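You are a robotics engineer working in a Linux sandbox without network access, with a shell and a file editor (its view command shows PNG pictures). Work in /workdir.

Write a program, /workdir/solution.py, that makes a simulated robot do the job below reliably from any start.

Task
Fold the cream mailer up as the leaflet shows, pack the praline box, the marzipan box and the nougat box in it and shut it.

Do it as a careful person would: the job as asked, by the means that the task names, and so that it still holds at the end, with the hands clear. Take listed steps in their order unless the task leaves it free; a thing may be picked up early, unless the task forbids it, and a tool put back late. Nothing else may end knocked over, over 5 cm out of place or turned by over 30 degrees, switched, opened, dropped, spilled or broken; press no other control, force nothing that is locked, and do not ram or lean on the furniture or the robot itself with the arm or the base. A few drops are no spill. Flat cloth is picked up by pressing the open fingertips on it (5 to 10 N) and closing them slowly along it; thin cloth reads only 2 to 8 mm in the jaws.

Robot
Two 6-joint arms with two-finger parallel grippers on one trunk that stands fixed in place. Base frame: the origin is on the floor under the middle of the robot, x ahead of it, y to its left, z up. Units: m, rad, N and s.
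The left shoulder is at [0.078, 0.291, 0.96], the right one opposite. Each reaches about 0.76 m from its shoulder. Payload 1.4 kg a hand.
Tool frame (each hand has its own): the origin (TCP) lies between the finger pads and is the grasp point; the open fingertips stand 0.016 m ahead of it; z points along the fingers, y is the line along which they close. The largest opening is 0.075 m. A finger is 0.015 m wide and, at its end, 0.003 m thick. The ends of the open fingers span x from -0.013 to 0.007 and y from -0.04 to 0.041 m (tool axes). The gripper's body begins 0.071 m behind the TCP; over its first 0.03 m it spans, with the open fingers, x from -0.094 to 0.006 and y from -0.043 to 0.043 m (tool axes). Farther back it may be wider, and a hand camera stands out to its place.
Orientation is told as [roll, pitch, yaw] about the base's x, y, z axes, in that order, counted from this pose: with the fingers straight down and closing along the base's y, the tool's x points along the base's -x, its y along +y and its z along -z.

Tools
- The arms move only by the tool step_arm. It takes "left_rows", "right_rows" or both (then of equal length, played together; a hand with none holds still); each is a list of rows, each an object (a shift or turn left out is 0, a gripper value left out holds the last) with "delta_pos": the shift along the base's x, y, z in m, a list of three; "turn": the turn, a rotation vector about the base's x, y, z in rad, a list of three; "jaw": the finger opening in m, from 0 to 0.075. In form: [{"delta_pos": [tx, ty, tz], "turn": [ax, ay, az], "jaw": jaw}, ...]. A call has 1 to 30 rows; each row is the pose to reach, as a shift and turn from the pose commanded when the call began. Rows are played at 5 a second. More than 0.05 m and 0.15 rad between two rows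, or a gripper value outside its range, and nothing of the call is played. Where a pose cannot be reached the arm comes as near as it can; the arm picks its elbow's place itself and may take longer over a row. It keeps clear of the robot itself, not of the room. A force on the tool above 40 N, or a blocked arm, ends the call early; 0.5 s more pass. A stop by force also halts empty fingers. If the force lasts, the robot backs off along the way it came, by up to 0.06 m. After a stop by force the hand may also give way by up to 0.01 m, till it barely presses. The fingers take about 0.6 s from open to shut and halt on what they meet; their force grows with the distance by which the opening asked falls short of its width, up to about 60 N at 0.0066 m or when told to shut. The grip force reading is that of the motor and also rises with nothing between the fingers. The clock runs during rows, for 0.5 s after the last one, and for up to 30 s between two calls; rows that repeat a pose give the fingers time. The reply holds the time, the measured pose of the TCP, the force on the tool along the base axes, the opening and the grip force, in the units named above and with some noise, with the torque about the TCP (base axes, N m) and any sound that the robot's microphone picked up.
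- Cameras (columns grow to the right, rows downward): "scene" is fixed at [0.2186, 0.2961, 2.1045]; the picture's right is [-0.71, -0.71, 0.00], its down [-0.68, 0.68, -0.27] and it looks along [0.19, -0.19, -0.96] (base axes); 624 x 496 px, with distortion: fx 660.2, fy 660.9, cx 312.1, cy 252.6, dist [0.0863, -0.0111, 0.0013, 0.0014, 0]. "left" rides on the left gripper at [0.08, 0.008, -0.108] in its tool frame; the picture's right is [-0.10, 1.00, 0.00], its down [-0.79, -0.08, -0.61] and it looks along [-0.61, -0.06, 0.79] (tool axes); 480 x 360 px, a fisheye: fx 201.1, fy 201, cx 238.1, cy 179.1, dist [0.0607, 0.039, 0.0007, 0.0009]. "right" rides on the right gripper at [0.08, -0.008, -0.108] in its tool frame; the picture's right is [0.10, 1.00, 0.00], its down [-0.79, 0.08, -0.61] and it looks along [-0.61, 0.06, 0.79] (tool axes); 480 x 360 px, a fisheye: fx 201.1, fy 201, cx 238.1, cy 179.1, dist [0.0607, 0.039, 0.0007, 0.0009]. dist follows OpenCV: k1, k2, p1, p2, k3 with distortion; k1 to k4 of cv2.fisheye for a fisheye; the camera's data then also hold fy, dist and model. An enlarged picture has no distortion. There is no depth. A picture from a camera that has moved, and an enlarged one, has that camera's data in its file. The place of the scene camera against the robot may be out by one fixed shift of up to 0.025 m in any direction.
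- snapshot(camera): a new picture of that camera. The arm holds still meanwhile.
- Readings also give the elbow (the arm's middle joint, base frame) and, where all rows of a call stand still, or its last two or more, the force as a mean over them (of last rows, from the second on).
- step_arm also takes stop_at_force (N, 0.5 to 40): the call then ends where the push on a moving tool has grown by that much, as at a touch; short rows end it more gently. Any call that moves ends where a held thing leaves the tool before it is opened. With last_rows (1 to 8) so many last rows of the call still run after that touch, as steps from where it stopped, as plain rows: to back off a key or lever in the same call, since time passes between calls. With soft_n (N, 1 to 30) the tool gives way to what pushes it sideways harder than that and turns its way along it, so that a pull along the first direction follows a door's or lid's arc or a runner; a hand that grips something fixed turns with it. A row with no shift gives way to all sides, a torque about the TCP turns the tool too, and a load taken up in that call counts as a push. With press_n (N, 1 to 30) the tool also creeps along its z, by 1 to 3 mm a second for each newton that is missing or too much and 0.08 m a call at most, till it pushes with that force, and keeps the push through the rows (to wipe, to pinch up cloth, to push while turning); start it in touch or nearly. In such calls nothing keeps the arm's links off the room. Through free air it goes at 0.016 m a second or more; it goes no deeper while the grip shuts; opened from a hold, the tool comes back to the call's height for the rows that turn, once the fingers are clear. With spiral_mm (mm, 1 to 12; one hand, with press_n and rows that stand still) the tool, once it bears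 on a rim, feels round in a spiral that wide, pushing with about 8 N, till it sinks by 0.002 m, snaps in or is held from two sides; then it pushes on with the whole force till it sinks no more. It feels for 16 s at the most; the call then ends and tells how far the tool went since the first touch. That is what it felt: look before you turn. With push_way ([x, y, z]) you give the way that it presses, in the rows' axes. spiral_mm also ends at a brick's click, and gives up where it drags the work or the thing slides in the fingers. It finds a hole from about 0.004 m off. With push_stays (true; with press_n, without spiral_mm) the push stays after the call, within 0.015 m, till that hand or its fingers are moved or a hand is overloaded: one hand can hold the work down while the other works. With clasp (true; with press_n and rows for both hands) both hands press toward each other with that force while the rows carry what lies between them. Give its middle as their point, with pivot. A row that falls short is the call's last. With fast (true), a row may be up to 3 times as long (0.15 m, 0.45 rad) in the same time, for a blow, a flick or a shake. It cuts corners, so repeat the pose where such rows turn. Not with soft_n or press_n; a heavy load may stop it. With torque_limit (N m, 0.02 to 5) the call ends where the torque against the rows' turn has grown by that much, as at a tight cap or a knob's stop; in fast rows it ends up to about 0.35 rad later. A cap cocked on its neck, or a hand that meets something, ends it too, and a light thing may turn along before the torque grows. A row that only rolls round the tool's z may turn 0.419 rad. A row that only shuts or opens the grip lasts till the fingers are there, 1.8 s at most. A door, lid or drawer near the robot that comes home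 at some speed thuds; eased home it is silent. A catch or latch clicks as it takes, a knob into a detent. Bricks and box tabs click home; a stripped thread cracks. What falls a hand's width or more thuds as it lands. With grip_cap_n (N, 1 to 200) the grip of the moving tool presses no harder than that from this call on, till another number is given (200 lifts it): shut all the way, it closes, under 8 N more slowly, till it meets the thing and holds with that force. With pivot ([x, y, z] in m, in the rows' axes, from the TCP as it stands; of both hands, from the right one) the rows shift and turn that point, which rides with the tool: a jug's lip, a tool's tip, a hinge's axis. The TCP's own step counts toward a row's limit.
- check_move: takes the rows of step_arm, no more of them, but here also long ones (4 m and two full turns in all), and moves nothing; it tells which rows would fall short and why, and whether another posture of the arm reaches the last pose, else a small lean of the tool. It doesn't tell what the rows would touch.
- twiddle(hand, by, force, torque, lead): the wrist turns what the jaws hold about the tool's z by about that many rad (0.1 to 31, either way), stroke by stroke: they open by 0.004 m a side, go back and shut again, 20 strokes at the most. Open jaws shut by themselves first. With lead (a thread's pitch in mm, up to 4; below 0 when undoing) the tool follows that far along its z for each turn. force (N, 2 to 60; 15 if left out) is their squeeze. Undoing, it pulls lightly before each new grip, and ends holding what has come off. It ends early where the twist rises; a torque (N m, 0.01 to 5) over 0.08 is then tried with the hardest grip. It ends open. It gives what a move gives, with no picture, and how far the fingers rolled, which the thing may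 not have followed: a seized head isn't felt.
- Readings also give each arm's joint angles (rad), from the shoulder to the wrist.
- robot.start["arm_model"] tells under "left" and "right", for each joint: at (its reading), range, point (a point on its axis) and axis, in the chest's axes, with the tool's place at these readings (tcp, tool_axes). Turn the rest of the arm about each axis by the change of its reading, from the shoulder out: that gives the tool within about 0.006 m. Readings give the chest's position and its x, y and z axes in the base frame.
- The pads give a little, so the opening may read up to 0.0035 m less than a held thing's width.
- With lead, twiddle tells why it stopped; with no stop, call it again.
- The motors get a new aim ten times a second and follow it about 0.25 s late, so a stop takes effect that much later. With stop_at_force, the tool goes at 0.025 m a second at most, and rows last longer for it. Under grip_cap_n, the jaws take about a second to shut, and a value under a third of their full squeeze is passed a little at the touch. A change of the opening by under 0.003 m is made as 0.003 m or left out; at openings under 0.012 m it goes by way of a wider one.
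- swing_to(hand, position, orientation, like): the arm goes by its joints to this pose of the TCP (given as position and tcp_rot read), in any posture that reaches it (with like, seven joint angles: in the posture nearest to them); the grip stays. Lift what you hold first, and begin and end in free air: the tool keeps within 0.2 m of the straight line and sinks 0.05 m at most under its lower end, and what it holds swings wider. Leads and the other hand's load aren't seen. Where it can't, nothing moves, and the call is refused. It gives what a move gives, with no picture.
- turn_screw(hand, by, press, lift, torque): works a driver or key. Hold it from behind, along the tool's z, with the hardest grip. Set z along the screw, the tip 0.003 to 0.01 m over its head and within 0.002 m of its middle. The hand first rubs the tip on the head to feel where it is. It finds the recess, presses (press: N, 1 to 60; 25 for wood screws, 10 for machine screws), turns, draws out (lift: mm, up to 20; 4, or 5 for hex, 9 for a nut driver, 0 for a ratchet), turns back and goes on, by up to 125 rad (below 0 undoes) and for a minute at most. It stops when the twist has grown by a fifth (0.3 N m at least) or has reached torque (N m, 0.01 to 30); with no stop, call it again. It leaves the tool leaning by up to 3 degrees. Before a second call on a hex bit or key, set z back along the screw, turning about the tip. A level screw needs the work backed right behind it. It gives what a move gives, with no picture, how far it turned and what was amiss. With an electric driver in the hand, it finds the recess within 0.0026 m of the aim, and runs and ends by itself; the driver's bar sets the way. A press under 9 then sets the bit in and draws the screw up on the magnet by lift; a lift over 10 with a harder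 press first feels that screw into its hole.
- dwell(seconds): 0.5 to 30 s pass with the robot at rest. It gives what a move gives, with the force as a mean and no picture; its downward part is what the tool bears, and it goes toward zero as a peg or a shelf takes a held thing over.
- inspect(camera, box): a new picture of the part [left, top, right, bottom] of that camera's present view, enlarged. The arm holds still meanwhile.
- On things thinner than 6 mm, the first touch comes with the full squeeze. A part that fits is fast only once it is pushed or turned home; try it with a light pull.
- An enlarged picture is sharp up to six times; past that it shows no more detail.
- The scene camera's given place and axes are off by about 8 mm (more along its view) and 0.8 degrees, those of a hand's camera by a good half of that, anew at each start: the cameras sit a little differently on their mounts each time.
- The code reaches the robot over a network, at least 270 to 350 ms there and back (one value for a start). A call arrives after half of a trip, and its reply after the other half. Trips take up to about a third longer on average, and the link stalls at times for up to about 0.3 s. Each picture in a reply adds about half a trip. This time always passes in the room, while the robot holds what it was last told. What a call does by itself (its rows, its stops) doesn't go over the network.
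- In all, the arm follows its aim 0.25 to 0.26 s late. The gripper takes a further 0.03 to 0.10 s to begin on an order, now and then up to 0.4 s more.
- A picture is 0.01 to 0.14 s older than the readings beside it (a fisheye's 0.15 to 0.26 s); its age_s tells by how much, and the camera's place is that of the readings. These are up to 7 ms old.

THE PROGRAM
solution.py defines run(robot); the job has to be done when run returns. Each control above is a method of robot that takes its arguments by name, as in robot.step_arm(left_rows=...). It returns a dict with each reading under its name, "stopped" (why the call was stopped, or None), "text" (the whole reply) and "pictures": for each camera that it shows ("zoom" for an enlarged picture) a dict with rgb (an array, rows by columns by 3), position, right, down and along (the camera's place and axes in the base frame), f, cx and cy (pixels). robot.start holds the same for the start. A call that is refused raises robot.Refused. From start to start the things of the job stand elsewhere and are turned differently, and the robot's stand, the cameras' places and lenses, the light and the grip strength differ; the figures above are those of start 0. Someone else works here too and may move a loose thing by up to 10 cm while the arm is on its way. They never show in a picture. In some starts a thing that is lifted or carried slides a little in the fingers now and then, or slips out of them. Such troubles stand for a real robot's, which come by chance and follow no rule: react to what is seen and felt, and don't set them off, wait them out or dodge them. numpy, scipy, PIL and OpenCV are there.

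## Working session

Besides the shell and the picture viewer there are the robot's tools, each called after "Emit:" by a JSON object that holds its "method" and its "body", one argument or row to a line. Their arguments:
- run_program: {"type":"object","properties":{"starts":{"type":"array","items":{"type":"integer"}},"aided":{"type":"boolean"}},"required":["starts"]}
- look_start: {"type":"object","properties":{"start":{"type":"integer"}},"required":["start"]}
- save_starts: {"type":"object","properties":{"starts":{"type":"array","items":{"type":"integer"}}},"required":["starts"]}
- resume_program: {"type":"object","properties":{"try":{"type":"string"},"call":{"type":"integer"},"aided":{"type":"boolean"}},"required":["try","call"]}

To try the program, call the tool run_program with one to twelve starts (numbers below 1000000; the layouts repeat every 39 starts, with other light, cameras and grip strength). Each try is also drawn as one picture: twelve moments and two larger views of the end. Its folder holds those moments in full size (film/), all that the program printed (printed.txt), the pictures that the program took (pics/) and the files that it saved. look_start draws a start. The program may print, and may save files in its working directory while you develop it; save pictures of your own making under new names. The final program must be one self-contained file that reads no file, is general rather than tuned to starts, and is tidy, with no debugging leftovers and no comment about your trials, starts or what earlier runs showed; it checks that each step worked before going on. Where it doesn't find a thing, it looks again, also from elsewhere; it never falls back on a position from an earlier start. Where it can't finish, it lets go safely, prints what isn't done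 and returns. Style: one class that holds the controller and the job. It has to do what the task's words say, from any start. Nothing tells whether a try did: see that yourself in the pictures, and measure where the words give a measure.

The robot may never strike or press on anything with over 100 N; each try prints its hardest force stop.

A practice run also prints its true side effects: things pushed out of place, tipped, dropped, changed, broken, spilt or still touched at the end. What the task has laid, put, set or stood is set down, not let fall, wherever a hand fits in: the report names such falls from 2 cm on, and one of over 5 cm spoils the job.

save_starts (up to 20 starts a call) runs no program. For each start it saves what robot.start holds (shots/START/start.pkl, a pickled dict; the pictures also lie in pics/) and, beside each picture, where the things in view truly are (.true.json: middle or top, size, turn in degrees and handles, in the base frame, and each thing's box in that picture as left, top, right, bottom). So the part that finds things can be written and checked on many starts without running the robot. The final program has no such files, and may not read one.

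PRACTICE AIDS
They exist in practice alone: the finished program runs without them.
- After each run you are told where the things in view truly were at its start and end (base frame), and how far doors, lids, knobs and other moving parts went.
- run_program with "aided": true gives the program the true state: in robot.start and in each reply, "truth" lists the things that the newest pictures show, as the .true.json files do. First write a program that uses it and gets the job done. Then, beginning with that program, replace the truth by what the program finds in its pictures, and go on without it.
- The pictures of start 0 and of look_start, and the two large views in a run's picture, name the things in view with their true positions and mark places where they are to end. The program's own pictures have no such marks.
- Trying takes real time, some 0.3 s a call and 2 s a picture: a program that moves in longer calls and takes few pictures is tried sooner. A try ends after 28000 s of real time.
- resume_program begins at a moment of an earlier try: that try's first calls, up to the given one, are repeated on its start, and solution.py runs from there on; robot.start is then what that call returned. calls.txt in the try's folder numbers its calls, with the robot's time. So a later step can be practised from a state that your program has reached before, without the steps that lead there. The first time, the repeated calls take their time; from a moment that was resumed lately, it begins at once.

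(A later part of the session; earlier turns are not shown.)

```bash
cd /workdir; sed -n 1003,1505p dev/job.py
```

```text
    # ---- keeping clear ----

    def scene(self, folds, place=None, tip=("front", 0.0)):
        """The panels' frames with these crease angles, at this place, with the floor tipped up about a crease."""
        state = self.state.copy()
        state[PLACE] = state[PLACE] if place is None else place
        for name, angle in folds.items():
            state[FOLD][NAMES.index(name)] = np.radians(angle)
        (rots, shifts), k = self.frames(state), NAMES.index(tip[0])
        hinge, rot = rots[0] @ HINGES[k] + shifts[0], turn(-np.radians(tip[1]) * rots[0] @ AXES[k])
        return rot @ rots, hinge + (shifts - hinge) @ rot.T

    def body(self, hand, q, jaw):
        """Points on the hand and the forearm, and round the wrist those that only the other arm has to keep off."""
        place, axes = self.true_pose(hand, q)
        joints = self.forward(hand, q)[2]
        centres = np.r_[np.linspace(joints[2], joints[3], 6), joints[4:]]
        return np.r_[place + (HAND + jaw * HAND_SIDE) @ axes.T, (centres[:, None] + 0.042 * BALL).reshape(-1, 3),
                     joints[4] + 0.058 * BALL.repeat(2, 0)]

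    def sent_body(self, hand, aim):
        """The arm's points as it is commanded at this aim. That is what the robot keeps the other arm off."""
        row = dict(aim, q=self.joints_at(hand, aim))
        return self.body(hand, row["q"] + self.give(hand, row), aim["jaw"])

    def obstacle(self, hand):
        return cKDTree(self.body(hand, self.last[hand]["q"], self.last[hand]["jaw"]))

    def room(self, points, scene, touch, other, least=-np.inf):
        """The least spare distance in mm, up to a roomy one. touch tells, by panel, how much of the fingers may meet it."""
        (rots, shifts), reach = scene, FROM_TIP[:len(points)]
        spare = min(ROOMY, (points[reach >= touch.get("table", 0), 2].min() - TABLE) * 1000 - 4)
        if other is not None and spare >= least:
            spare = min(spare, other.query(points[::2], eps=0.1, distance_upper_bound=(22 + ROOMY) / 1000)[0].min() * 1000 - 22)
        if spare < least:
            return spare
        heights = points @ rots[:, :, 2].T - (shifts * rots[:, :, 2]).sum(1)
        near, panel = np.nonzero((np.abs(heights) < (5 + ROOMY) / 1000) & (reach[:, None] >= [touch.get(name, 0) for name in NAMES]))
        local = np.einsum("ni,nij->nj", points[near] - shifts[panel], rots[panel])
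        spare = np.hypot(look_up(GAPS, local, panel) / 2, local[:, 2] * 1000).min(initial=spare + 5) - 5
        low, high = points.min(0) - 0.025, points.max(0) + 0.025
        for name, (centre, yaw, half) in self.blocks.items():
            extent = np.abs(frame := turn(UP * yaw)) @ half
            if (centre + extent > low).all() and (centre - extent < high).all():
                beyond = np.abs(frame.T @ (points[reach >= touch.get(name, 0)] - centre).T) - half[:, None]
                spare = min(spare, beyond.max(0).min() * 1000 - (3 if name in TREATS else 8))
        return spare

    def slack(self, hand, q):
        """How far the joints are from their stops, on a scale like that of the room."""
        limits = self.chain[hand]["limits"]
        stops = np.minimum(q - limits[:, 0], limits[:, 1] - q) - (0.1, 0.1, 0.2, 0.08, 0.15, 0.08)
        return min(70 * stops.min(), self.own_room(hand, q))

    def own_room(self, hand, q):
        """The spare distance in mm between the hand and its own upper arm."""
        if q[2] < 2.1:
            return ROOMY
        place, axes, joints, _ = self.forward(hand, q)
        upper = np.r_[np.linspace(joints[0] - 0.05 * UP, joints[1], 5), np.linspace(joints[1], joints[2], 10)]
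        return cKDTree(upper).query(place + HAND[::3] @ axes.T)[0].min() * 1000 - 54

    def rehearse(self, hand, aims, other=None, least=0.0):
        """The spare room at each aim, up to the first that cannot be taken, and the arm's points there."""
        q, spares, bodies, least, before = self.chain[hand]["rest"], [], [], max(least, 0) - self.daring, None
        for aim in aims:
            place = aim["point"] - aim["axes"] @ aim["at"]
            glove = place + (HAND + aim["jaw"] * HAND_SIDE) @ aim["axes"].T
            if aim["axes"][2, 2] > 0.35 or self.room(glove, aim["scene"], aim.get("touch", {}), other, least) < least:
                break
            q, possible = self.joints_for(hand, place, aim["axes"], q)
            if not possible or self.slack(hand, q) < -self.daring:
                break
            points = self.body(hand, q, aim["jaw"])
            steps = [points]
            if aim["scene"] is before:
                steps += list(np.linspace(bodies[-1], points, 2 + int(np.abs(points - bodies[-1]).max() / 0.011))[1:-1])
            spare, before = min(self.room(step, aim["scene"], aim.get("touch", {}), other) for step in steps), aim["scene"]
            if spare < -self.daring:
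                break
            spares.append(min(spare, self.slack(hand, q)))
            bodies.append(points)
        return spares, bodies

    def insist(self, plan, *given):
        """Make a plan that was found possible before, with a little less room to spare if need be."""
        daring = self.daring
        try:
            return plan(*given)
        except Setback:
            self.daring = 4.0
            return plan(*given)
        finally:
            self.daring = daring

    def go_to(self, hand, aim):
        """Bring the hand to the aim through free air, by the shortest way that is clear."""
        def detours(axes):
            return [np.zeros(3), 0.06 * UP, -0.06 * axes[:, 2], 0.13 * UP, 0.08 * UP - 0.09 * axes[:, 2], np.array([0, -0.08 * SIGN[hand], 0.025])]

        place, axes = self.true_pose(hand, self.last[hand]["q"])
        scene, other, best = self.scene({}), self.obstacle(OTHER[hand]), (np.inf, [dict(aim, swing=True)])
        middle = (place + aim["point"]) / 2
        vias = [None] + [np.array([middle[0] + x, middle[1] - SIGN[hand] * y, TABLE + z]) for x, y, z in VIAS]
        for via, (rise, fall) in product(vias, sorted(product(detours(axes), detours(aim["axes"])), key=np.linalg.norm)):
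            if best[0] < 3 or via is not None and np.linalg.norm([rise, fall]) > 0.1:
                continue
            way = [dict(point=place + axes @ TIP + rise)] * bool(rise.any())
            way += [] if via is None else [dict(point=via, axes=self.leant(hand, via), swing=True)]
            way += [dict(aim, point=aim["point"] + fall, swing=True)] + [aim] * bool(fall.any())
            try:
                rows = self.plan(hand, way, 30)
            except Setback:
                continue
            joints, cost = np.concatenate([np.linspace(a["q"], b["q"], 3)[1:] for a, b in zip(rows, rows[1:])]), 0.01 * len(rows)
            for i, q in enumerate(joints):
                wanted = min(1.5 * i, 1.5 * (len(joints) - 1 - i), 9)
                room = self.room(self.body(hand, q, rows[1 + i // 2]["jaw"]), scene, aim.get("touch", {}) if wanted < 9 else {}, other)
                if self.carried and hand == "right":
                    place_now, axes_now = self.true_pose(hand, q)
                    room = min(room, self.room(place_now + self.cargo @ axes_now.T, scene, {}, other))
                cost += max(0, wanted - min(room, self.own_room(hand, q)))
                if cost > best[0]:
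                    break
            else:
                best = (cost, way)
        if best[0] > 40: print('  tight way', hand, round(best[0], 0))
        if best[0] > 150:
            raise Setback(f"the {hand} hand finds no free way")
        self.travel({hand: [dict(aim, pace=20 if self.carried else 30) for aim in best[1]]})

    def get_to(self, hand, aim):
        """Go to the aim if there is one; gives whether the hand has come there."""
        try:
            if aim:
                self.go_to(hand, aim)
        except Setback:
            return False
        return bool(aim)

    def vantage(self, hand, target, far, ahead, aside, spin=0):
        """An aim from which the open hand looks at the target from so far off, back and outward by about these angles, or None."""
        across, scene = unit(np.cross(target - self.chain[hand]["points"][0], UP)), self.scene({})
        for lean, squint in sorted(product((0, 8, -8, 16, -16, 24, -24, 32, 40), (0, 12, 24, 34)), key=lambda way: np.hypot(way[0], way[1] / 2)):
            line, axes = (turn(across * np.radians(lean)) @ turn(np.radians([SIGN[hand] * angle, -ahead, 0]))
                          @ turn(UP * np.radians(SIGN[hand] * spin)) @ DOWNWARD for angle in (aside, max(aside - squint, 0)))
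            aim = dict(point=target - far * line[:, 2], axes=axes, at=TIP, jaw=0.075, scene=scene)
            if aim["point"][2] > TABLE + 0.08 and sum(self.rehearse(hand, [aim], self.obstacle(OTHER[hand]))[0]) > 8:
                return aim
        return None

    def park(self, hand, first=0):
        """Stand off to the hand's own side, with the camera on the mailer."""
        rots, shifts = self.scene({})
        middle = ((rots[EDGE_PANEL] @ EDGE_POINT[..., None])[..., 0] + shifts[EDGE_PANEL]).mean(0)
        for way in (PARKS * 2)[first:]:
            if self.get_to(hand, self.vantage(hand, middle, *way)):
                return
        raise Setback(f"the {hand} hand finds no place to look from")

    # ---- keeping track of things ----

    def survey(self):
        """Find the blank, learn each arm's errors from pictures of it, and find what stands round it."""
        for hand in HANDS:
            self.anchor(hand)
        self.travel({hand: [self.lookout(0.3, -0.4 * SIGN[hand], 0)] for hand in HANDS})
        for hand in HANDS:
            self.calibrate(hand)
        self.take_bearings(self.snap("left"))
        views = []
        for spot in ((0.31, 0.3, -4), (0.4, 0.17, 35)):
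            self.travel({"left": [self.lookout(*spot)]})
            views.append(self.snap("left"))
        self.table_edge = self.find_table_edge(views)
        leaflet = self.find_leaflet(views[-1])
        if leaflet:
            self.blocks["leaflet"] = leaflet
        self.park("left")
        for name in TREATS:
            if name not in self.blocks and not self.find_treat(name):
                raise Setback(f"the {name} is nowhere to be seen")
        frame = turn(UP * self.blocks["marzipan box"][1])
        spots = np.array([self.blocks[name][0] for name in TREATS]) @ frame
        self.blocks["board"] = (frame @ np.r_[(spots.min(0) + spots.max(0))[:2] / 2, TABLE + BOARD / 2], self.blocks["marzipan box"][1],
                                np.r_[np.ptp(spots, axis=0)[:2] / 2 + (0.043, 0.07), BOARD / 2])

    @staticmethod
    def lookout(x, y, lean):
        return dict(point=np.array([x, y, TABLE + 0.25]), axes=turn(np.radians([0, -lean, 0])) @ DOWNWARD, jaw=0.075, swing=True)

    def overview(self):
        """Roughly where the flat blank lies, by the scene camera or else by the left hand's."""
        found = []
        for spot in [None] + LOOKOUTS:
            if spot:
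                self.travel({"left": [self.lookout(*spot)], "right": [self.lookout(0.3, -0.4, 0)]})
            found += [self.search_blank(self.snap(camera)) for camera in (("scene", "left") if spot else ("scene",))]
            score, place = max(found, key=lambda result: result[0])
            print('blank', round(score, 2), g(place * [1000, 1000, 57.3]), end=' ')
            if score > 0.3 - 0.03 * len(found):
                return place
        raise Setback("the mailer is nowhere to be seen")

    def calibrate(self, hand):
        """Picture the flat blank from several postures of the arm, until it has lain still meanwhile and the pictures fit."""
        for _ in range(4):
            self.state[PLACE] = before = self.overview()
            views = []
            for way in SURVEY_WAYS:
                if self.get_to(hand, self.vantage(hand, self.world(np.array([0, 50, 0])) - (0.02, 0.04 * SIGN[hand], 0), *way)):
                    views.append(self.snap(hand))
            self.park(hand)
            views.insert(0, self.snap(hand))
            if self.apart(before, self.overview()) < 0.02:
                print(hand, len(views), 'seat', round(self.seat_camera(hand, views), 2), end=' ')
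                self.loosen(50, 20)
                for _ in range(2):
                    views = [view for view in views if not self.take_bearings(view)]
                print()
                if len(views) < 3:
                    return
        raise Setback(f"the {hand} hand's pictures do not fit the blank")

    def take_bearings(self, view):
        """Refine the estimate on a picture of the flat blank, however far off the arm's errors still put it."""
        view["place"], view["axes"] = self.camera_pose(view, self.state)
        (score, place), before, start = self.search_blank(view, self.state[PLACE]), (self.state.copy(), self.cov.copy()), self.state.copy()
        if score > 0.1:
            start[PLACE] = place
        fit = self.track([view], (16, 10, 6, 4, 2.5, 2), start)
        print(f'{score:.2f}/{fit:.2f}', end=' ')
        if fit < 0.5:
            self.state, self.cov = before
        return fit >= 0.5

    @staticmethod
    def apart(first, second):
        """How far two places of the mailer put its parts from each other."""
        return np.linalg.norm(np.r_[first[:2] - second[:2], 0.12 * wrapped(first[2] - second[2])])

    def locate(self, views, thorough=False, least=0.3):
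        """Find the mailer's place and creases in these pictures, whether or not the last step came off. Gives the fit."""
        expected, found = (self.state.copy(), self.cov.copy()), []
        free = self.free()
        change = (self.state[FOLD] - self.seen) * free
        doubt = np.maximum(np.abs(change) / 2.5, np.radians(np.where(free, 5, 2.5)) * (np.abs(self.state[FOLD]) > 0.1))
        doubt = np.sqrt(np.maximum(doubt ** 2 - np.diag(self.cov)[FOLD], 0)) * [name not in self.latched for name in NAMES]
        chained = np.abs(change[PARENTS]).max() > 0.45
        for shift, yaw, share in ((6, 3, 1.0), (36, 10, 0.8)):
            for undone in (0, 0.5, 1) if chained else (0,):
                self.state, self.cov = expected[0].copy(), expected[1].copy()
                self.state[FOLD] -= undone * change
                self.loosen(shift, yaw, np.degrees(doubt))
                fit = self.track(views, start=self.search(views))
                found.append((share * self.support(views, self.state).sum() - 8 * (undone > 0), fit, self.state, self.cov))
            _, fit, self.state, self.cov = max(found, key=lambda result: result[0])
            if fit > 0.55:
                break
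        if fit < least:
            self.state, self.cov = expected
            return fit
        if thorough:
            self.sweep(views)
        for top, inner in [(side + " top", side + " inner") for side in HANDS if side + " top" not in self.latched]:
            curl = self.fold(top) + self.fold(inner)
            self.set_folds({top: 0.4 * curl, inner: 0.6 * curl})
        self.seen = self.state[FOLD].copy()
        self.rests.update({name: self.fold(name) for name, led in zip(NAMES, self.led()) if not led})
        rots, shifts = self.scene({})
        for hand, (name, _) in self.held.items():
            (place, axes), k = self.true_pose(hand, self.last[hand]["q"]), NAMES.index(name)
            self.held[hand] = name, ((place + axes @ TIP - shifts[k]) @ rots[k], rots[k].T @ axes)
        return fit

    def led(self):
        """Which creases lie between the floor and a pinched panel."""
        return CARRIES[:, [NAMES.index(name) for name, _ in self.held.values()]].any(1)

    def free(self):
        return np.array([name not in self.latched for name in NAMES]) & ~self.led()

    def glance(self, hand):
        """Check on the mailer from where the hand is."""
        expected = self.state[PLACE].copy()
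        if self.locate([self.snap(hand)]) < 0.2 or self.apart(expected, self.state[PLACE]) > 0.025:
            raise Setback("the mailer is not where it was")

    def look(self):
        """Stand off with the free hands and see how the mailer is, from elsewhere if need be."""
        free = sorted(set(HANDS) - set(self.held), key=lambda hand: self.pose(hand)[0][2])
        for first, least in enumerate((0.5, 0.45, 0.4)):
            for hand in free:
                self.park(hand, first)
            if self.locate([self.snap(hand) for hand in free], True, least) >= least:
                return
            self.loosen(20, 8, [10 * (name not in self.latched and abs(self.fold(name)) > 6) for name in NAMES])
        raise Setback("the mailer cannot be made out")

    def spot_treats(self, view):
        """Note where this picture shows the boxes of the loose treats, and give their names."""
        loose, found, view["outlines"] = [name for name in TREATS if name not in self.packed], {}, self.outline_maps(view)
        guesses = [(name, *self.blocks[name][:2]) for name in loose if name in self.blocks]
        for name in loose:
            score, centre, yaw = self.search_treat(view, name, TABLE + 0.025)
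            guesses += [(name, np.r_[centre[:2], TABLE + BOARD + TREATS[name][2]], yaw)] * (score > 0.18)
        for guess in guesses:
            if unit(guess[1] - view["place"]) @ view["axes"][:, 2] < 0.5 or guess[0] in found and np.linalg.norm(found[guess[0]][1] - guess[1]) < 0.02:
                continue
            clear, centre, yaw = self.fit_treat(view, *guess)
            name = self.which_treat(view, centre, yaw, guess[0])
            print(f'{guess[0][:3]}>{str(name)[:3]} {clear:.2f}', end=' ')
            if name in loose and clear > found.get(name, (0.48,))[0]:
                found[name] = (clear, centre, yaw)
        for name, (_, centre, yaw) in found.items():
            before = self.blocks[name][1] if name in self.blocks else yaw
            self.blocks[name] = (centre, before + wrapped(2 * (yaw - before)) / 2, np.array(TREATS[name]))
        return found

    def find_treat(self, name):
        """Look for a treat's box where it was seen last, then all over the table; the other loose ones are noted too."""
        near = [(*self.blocks[other][0][:2], ahead) for other in (name, *TREATS) if other in self.blocks for ahead in (12, -4)][:2]
        for x, y, ahead in near + [(*spot, 12) for spot in SEARCH_SPOTS]:
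            if self.get_to("right", self.vantage("right", np.array([x, y, TABLE]), 0.23, ahead, 0)) and name in self.spot_treats(self.snap("right")):
                return True
        return False

    # ---- ways of handling the card ----

    def course(self, *stops, step=8):
        """Crease angles in small steps from the present ones through the stops."""
        path = [{name: self.fold(name) for stop in stops for name in stop}]
        for stop in stops:
            start = path[-1]
            count = 1 + int(max(abs(angle - start[name]) for name, angle in stop.items()) / step)
            path += [{name: angle + (stop.get(name, angle) - angle) * (i + 1) / count for name, angle in start.items()}
                     for i in range(count)]
        return path

    def at_rest(self, path):
        """Where the creases spring back to after this course."""
        rests = {name: self.rests[name] for name in path[0]}
        for folds in path:
            for name, angle in folds.items():
                way = np.sign(angle - rests[name])
                if abs(angle - rests[name]) > ELASTIC:
                    rests[name] = way * max(way * rests[name], min(way * KEPT * (angle - way * ELASTIC), way * angle - ELASTIC))
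        return rests

    def effort(self, name, aim, folds, rests, press):
        """The force and torque at a pinch that hold the creases bent and press the floor on the table."""
        (rots, shifts), point, rows, wanted = aim["scene"], aim["point"], [], []
        for k in np.flatnonzero(CARRIES[1:, NAMES.index(name)]) + 1:
            hinge, axis = rots[k] @ HINGES[k] + shifts[k], rots[k] @ AXES[k]
            rows.append(np.r_[np.cross(axis, point - hinge), axis] / 0.01)
            bent = folds.get(NAMES[k], self.fold(NAMES[k])) - rests.get(NAMES[k], self.rests[NAMES[k]])
            wanted.append(SPRING[k] * np.radians(np.clip(bent, -YIELD, YIELD)) / 0.01)
        on_floor = np.block([[rots[0].T, np.zeros((3, 3))], [np.cross(rots[0].T, point - shifts[0]), rots[0].T]])
        spread = np.array([2, 2, 2, 0.25, 0.5, 0.15])
        rows = np.r_[rows, on_floor / spread[:, None], np.eye(6)[3:] / 0.4]
        return np.linalg.lstsq(rows, np.r_[wanted, 0, 0, -press / spread[2], np.zeros(6)])[0]

    @staticmethod
    def grasp(spot, into, side):
        """A pinch on the flat blank: the fingertips' spot and the tool's axes."""
        across = side * np.cross(UP, into)
        return np.array(spot), np.c_[across, np.cross(into, across), into]

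    def pinches(self, name):
        """Ways to pinch a panel."""
        if name == "lid":
            for s, angle, v, side in product((1, -1), (0, 6, 12, 24, 36), (0.161, 0.169, 0.177), (1, -1)):
                yield self.grasp((s * 0.068, v, 0), (-s * cosd(angle), -sind(angle), 0), side)
            return
        _, hinge, axis, outline = PANELS[name]
        outline, mask = np.array(outline) / 1000, MASKS[NAMES.index(name)]
        centre, out = (outline.min(0) + outline.max(0)) / 2, np.array([-axis[1], axis[0]])
        for angle in np.arange(-105, 106, 7.5):
            into = -turn(UP * np.radians(angle)) @ np.r_[out, 0]
            across = np.cross(UP, into)
            for share in (0, -0.14, 0.14, -0.28, 0.28):
                line = centre + across[:2] * share * np.ptp(outline @ across[:2]) - np.outer(np.arange(120) / 1000, into[:2])
                spot = line[np.argmin(covered(mask, line))] + 0.021 * into[:2]
                if covered(mask, spot + 0.008 * BALL[:, :2]).all() and (spot - np.array(hinge) / 1000) @ out > 0.018:
                    yield from (self.grasp(np.r_[spot, 0], into, side) for side in (1, -1))

    @staticmethod
    def on_panel(name, grasp, scene, jaw=0.0, back=0.0, **more):
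        """An aim that rides with a panel, `back` behind the grasp along the fingers."""
        (spot, grip), rot, shift = grasp, scene[0][NAMES.index(name)], scene[1][NAMES.index(name)]
        return dict(point=rot @ (spot - back * grip[:, 2]) + shift, axes=rot @ grip, at=TIP, jaw=jaw, scene=scene,
                    touch=dict.fromkeys([name] + [side + " wing" for side in HANDS if name == "lid"], 72), **more)

    def find_hold(self, hand, bodies, scenes, spots, force):
        """The aim for pressing the card down with the shut fingers, clear of the other arm's way."""
        other, best = cKDTree(np.concatenate(bodies + [self.obstacle(OTHER[hand]).data])), (-np.inf, None)
        for spot in spots:
            touch = {name: 14 for name, mask in zip(NAMES, MASKS) if covered(mask, np.array(spot) / 1000 + 0.02 * BALL[:, :2]).any()}
            touch["table"] = 14
            point = self.world(np.r_[spot, 4.0])
            away = (point - self.chain[hand]["points"][0])[:2]
            for way in HOLD_WAYS:
                cost = np.linalg.norm(np.subtract(spot, spots[0])) / 8 + max(0, np.hypot(*way[1:]) - 12) / 2.5 + max(0, -SIGN[hand] * way[1]) / 8
                axes = self.basis() @ self.attitude(*way)
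                if 12 - cost <= best[0] or np.linalg.norm(away - 0.2 * axes[:2, 2]) > 0.52:
                    continue
                aim = dict(point=point, axes=axes, at=TIP, jaw=0.0, touch=touch, load=np.r_[-force * UP, 0, 0, 0])
                aims = [dict(aim, scene=scene) for scene in scenes[::-1]] + [dict(aim, point=point + h * UP, scene=scenes[0]) for h in (0.02, 0.05)]
                spares = self.rehearse(hand, aims, other, best[0] + cost)[0]
                if len(spares) == len(aims) and (spare := min(*spares, other.query(self.sent_body(hand, aim))[0].min() * 1000 - 22)) > 0:
                    best = max(best, (spare - cost, aim), key=lambda way: way[0])
        if best[1] is None:
            raise Setback(f"the {hand} hand finds no spot to hold the mailer down")
        return best[1]

    def press(self, hand, aim):
        self.go_to(hand, dict(aim, point=aim["point"] + 0.05 * UP, load=np.zeros(6)))
        self.move({hand: self.landing(aim)}, 15)

    @staticmethod
    def landing(aim):
        """Aims that set the fingertips down first and only then bear on them."""
        on = dict(aim, point=aim["point"] - 0.003 * UP, load=np.zeros(6))
        return [dict(on, point=aim["point"] + 0.01 * UP), dict(on, pace=4), dict(on, rows=2), dict(aim, rows=2), dict(aim, rows=2)]

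    def let_go(self, *hands):
        """Take pressing fingers off the card."""
        tips = {hand: place + axes @ TIP for hand in hands for place, axes in [self.pose(hand)]}
        self.move({hand: [dict(point=tip + 0.004 * UP), dict(point=tip + 0.05 * UP)] for hand, tip in tips.items()}, 15)

    def plan_grip(self, hand, name, start, scenes, bodies):
        """The roomiest pinch on this panel that the hand can keep through the scenes, clear of the other arm's way."""
        other, best = cKDTree(np.concatenate(bodies + [np.zeros((1, 3))])), (0.0, None)
        for grasp in self.pinches(name):
            spares, bodies = self.rehearse(hand, [self.on_panel(name, grasp, scene, 0.003) for scene in scenes], other)
            come = len(spares) == len(scenes) and self.bodies(hand, [self.on_panel(name, grasp, start, OPEN, back) for back in (0, 0.022, self.clear_of(name))])
            if come:
                best = max(best, (min(come[0], *spares) + 300 * min(0.065, other.query(bodies[0])[0].min()), grasp), key=lambda way: way[0])
        if best[1] is None:
            raise Setback(f"the {hand} hand cannot take the {name}")
        return best[1]

    @staticmethod
    def clear_of(name):
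        """How far behind a pinch the fingers are clear of the card."""
        return 0.085 if name == "lid" else 0.045

    def pinch(self, hand, name, grasp):
        self.go_to(hand, self.on_panel(name, grasp, self.scene({}), OPEN, self.clear_of(name)))
        self.glance(hand)
        scene = self.scene({})
        self.steer(hand, [self.on_panel(name, grasp, scene, OPEN, back) for back in (self.clear_of(name), 0)], pace=12)
        self.held[hand] = name, grasp
        self.move({hand: [self.on_panel(name, grasp, scene, 0.008, rows=3, ease=True), self.on_panel(name, grasp, scene, rows=5)]}, trimmed=True)
        self.check_pinch(hand)

    def gripping(self, hand):
        return self.reading[hand + "_width"] > 0.001

    def check_pinch(self, hand):
        if not self.gripping(hand):
            raise Setback(f"the {hand} hand does not have the {self.held[hand][0]}")

    def holding(self, hand, scene, press=0.0, **more):
        return self.on_panel(*self.held[hand], scene, load=np.r_[-press * UP, 0, 0, 0], **more)

    def lead(self, hand, path, press=0.0, stay=0, heave=lambda folds: 0.0):
        """Lead the creases by the pinched panel along the course, as far as the hand reaches, and stay for so many seconds.

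        press is the force on the floor, heave gives a downward force that the creases take on top of their own."""
        (name, grasp), aims = self.held[hand], []
        for count, folds in enumerate(path, 1):
            aim = self.on_panel(name, grasp, self.scene(folds), folds=folds)
            aims.append(dict(aim, load=self.effort(name, aim, folds, self.at_rest(path[:count]), press) - heave(folds) * np.r_[UP, 0, 0, 0]))
        aims[1:] = takewhile(lambda aim: self.joints_for(hand, aim["point"] - aim["axes"] @ TIP, aim["axes"], self.last[hand]["q"])[1], aims[1:])
        self.move({hand: aims + [dict(aims[-1], rows=2 + 5 * stay)]}, 10)
        self.rests.update(self.at_rest(path[:len(aims)]))
        self.check_pinch(hand)

    def sprung(self):
        """Where the creases that a hand holds would rest without it."""
        return {name: self.rests[name] for name, led in zip(NAMES, self.led()) if led}

    def relax(self, hand):
        self.lead(hand, self.course(self.sprung()))

    def tow(self, hand, goal):
        """Draw the mailer over the table by the pinched panel."""
        places = self.route(goal)
        aims = [self.on_panel(*self.held[hand], self.scene({}, place), load=self.last[hand]["load"]) for place in places]
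        self.move({hand: aims + [dict(aims[-1], rows=2)]}, 15)
        self.state[PLACE] = places[-1]
        self.check_pinch(hand)

    def release(self, hand):
        (name, grasp), scene = self.held.pop(hand), self.scene({})
        self.move({hand: [self.on_panel(name, grasp, scene, OPEN, rows=4), self.on_panel(name, grasp, scene, OPEN, self.clear_of(name))]}, 12)

    # ---- moving the mailer ----

    def leeway(self, places):
        """For each place of the mailer, how far it keeps from the things round it, in mm."""
        card = self.edge_points(*self.scene({}, np.zeros(3)), UP, slice(None, None, 4))[0]
```

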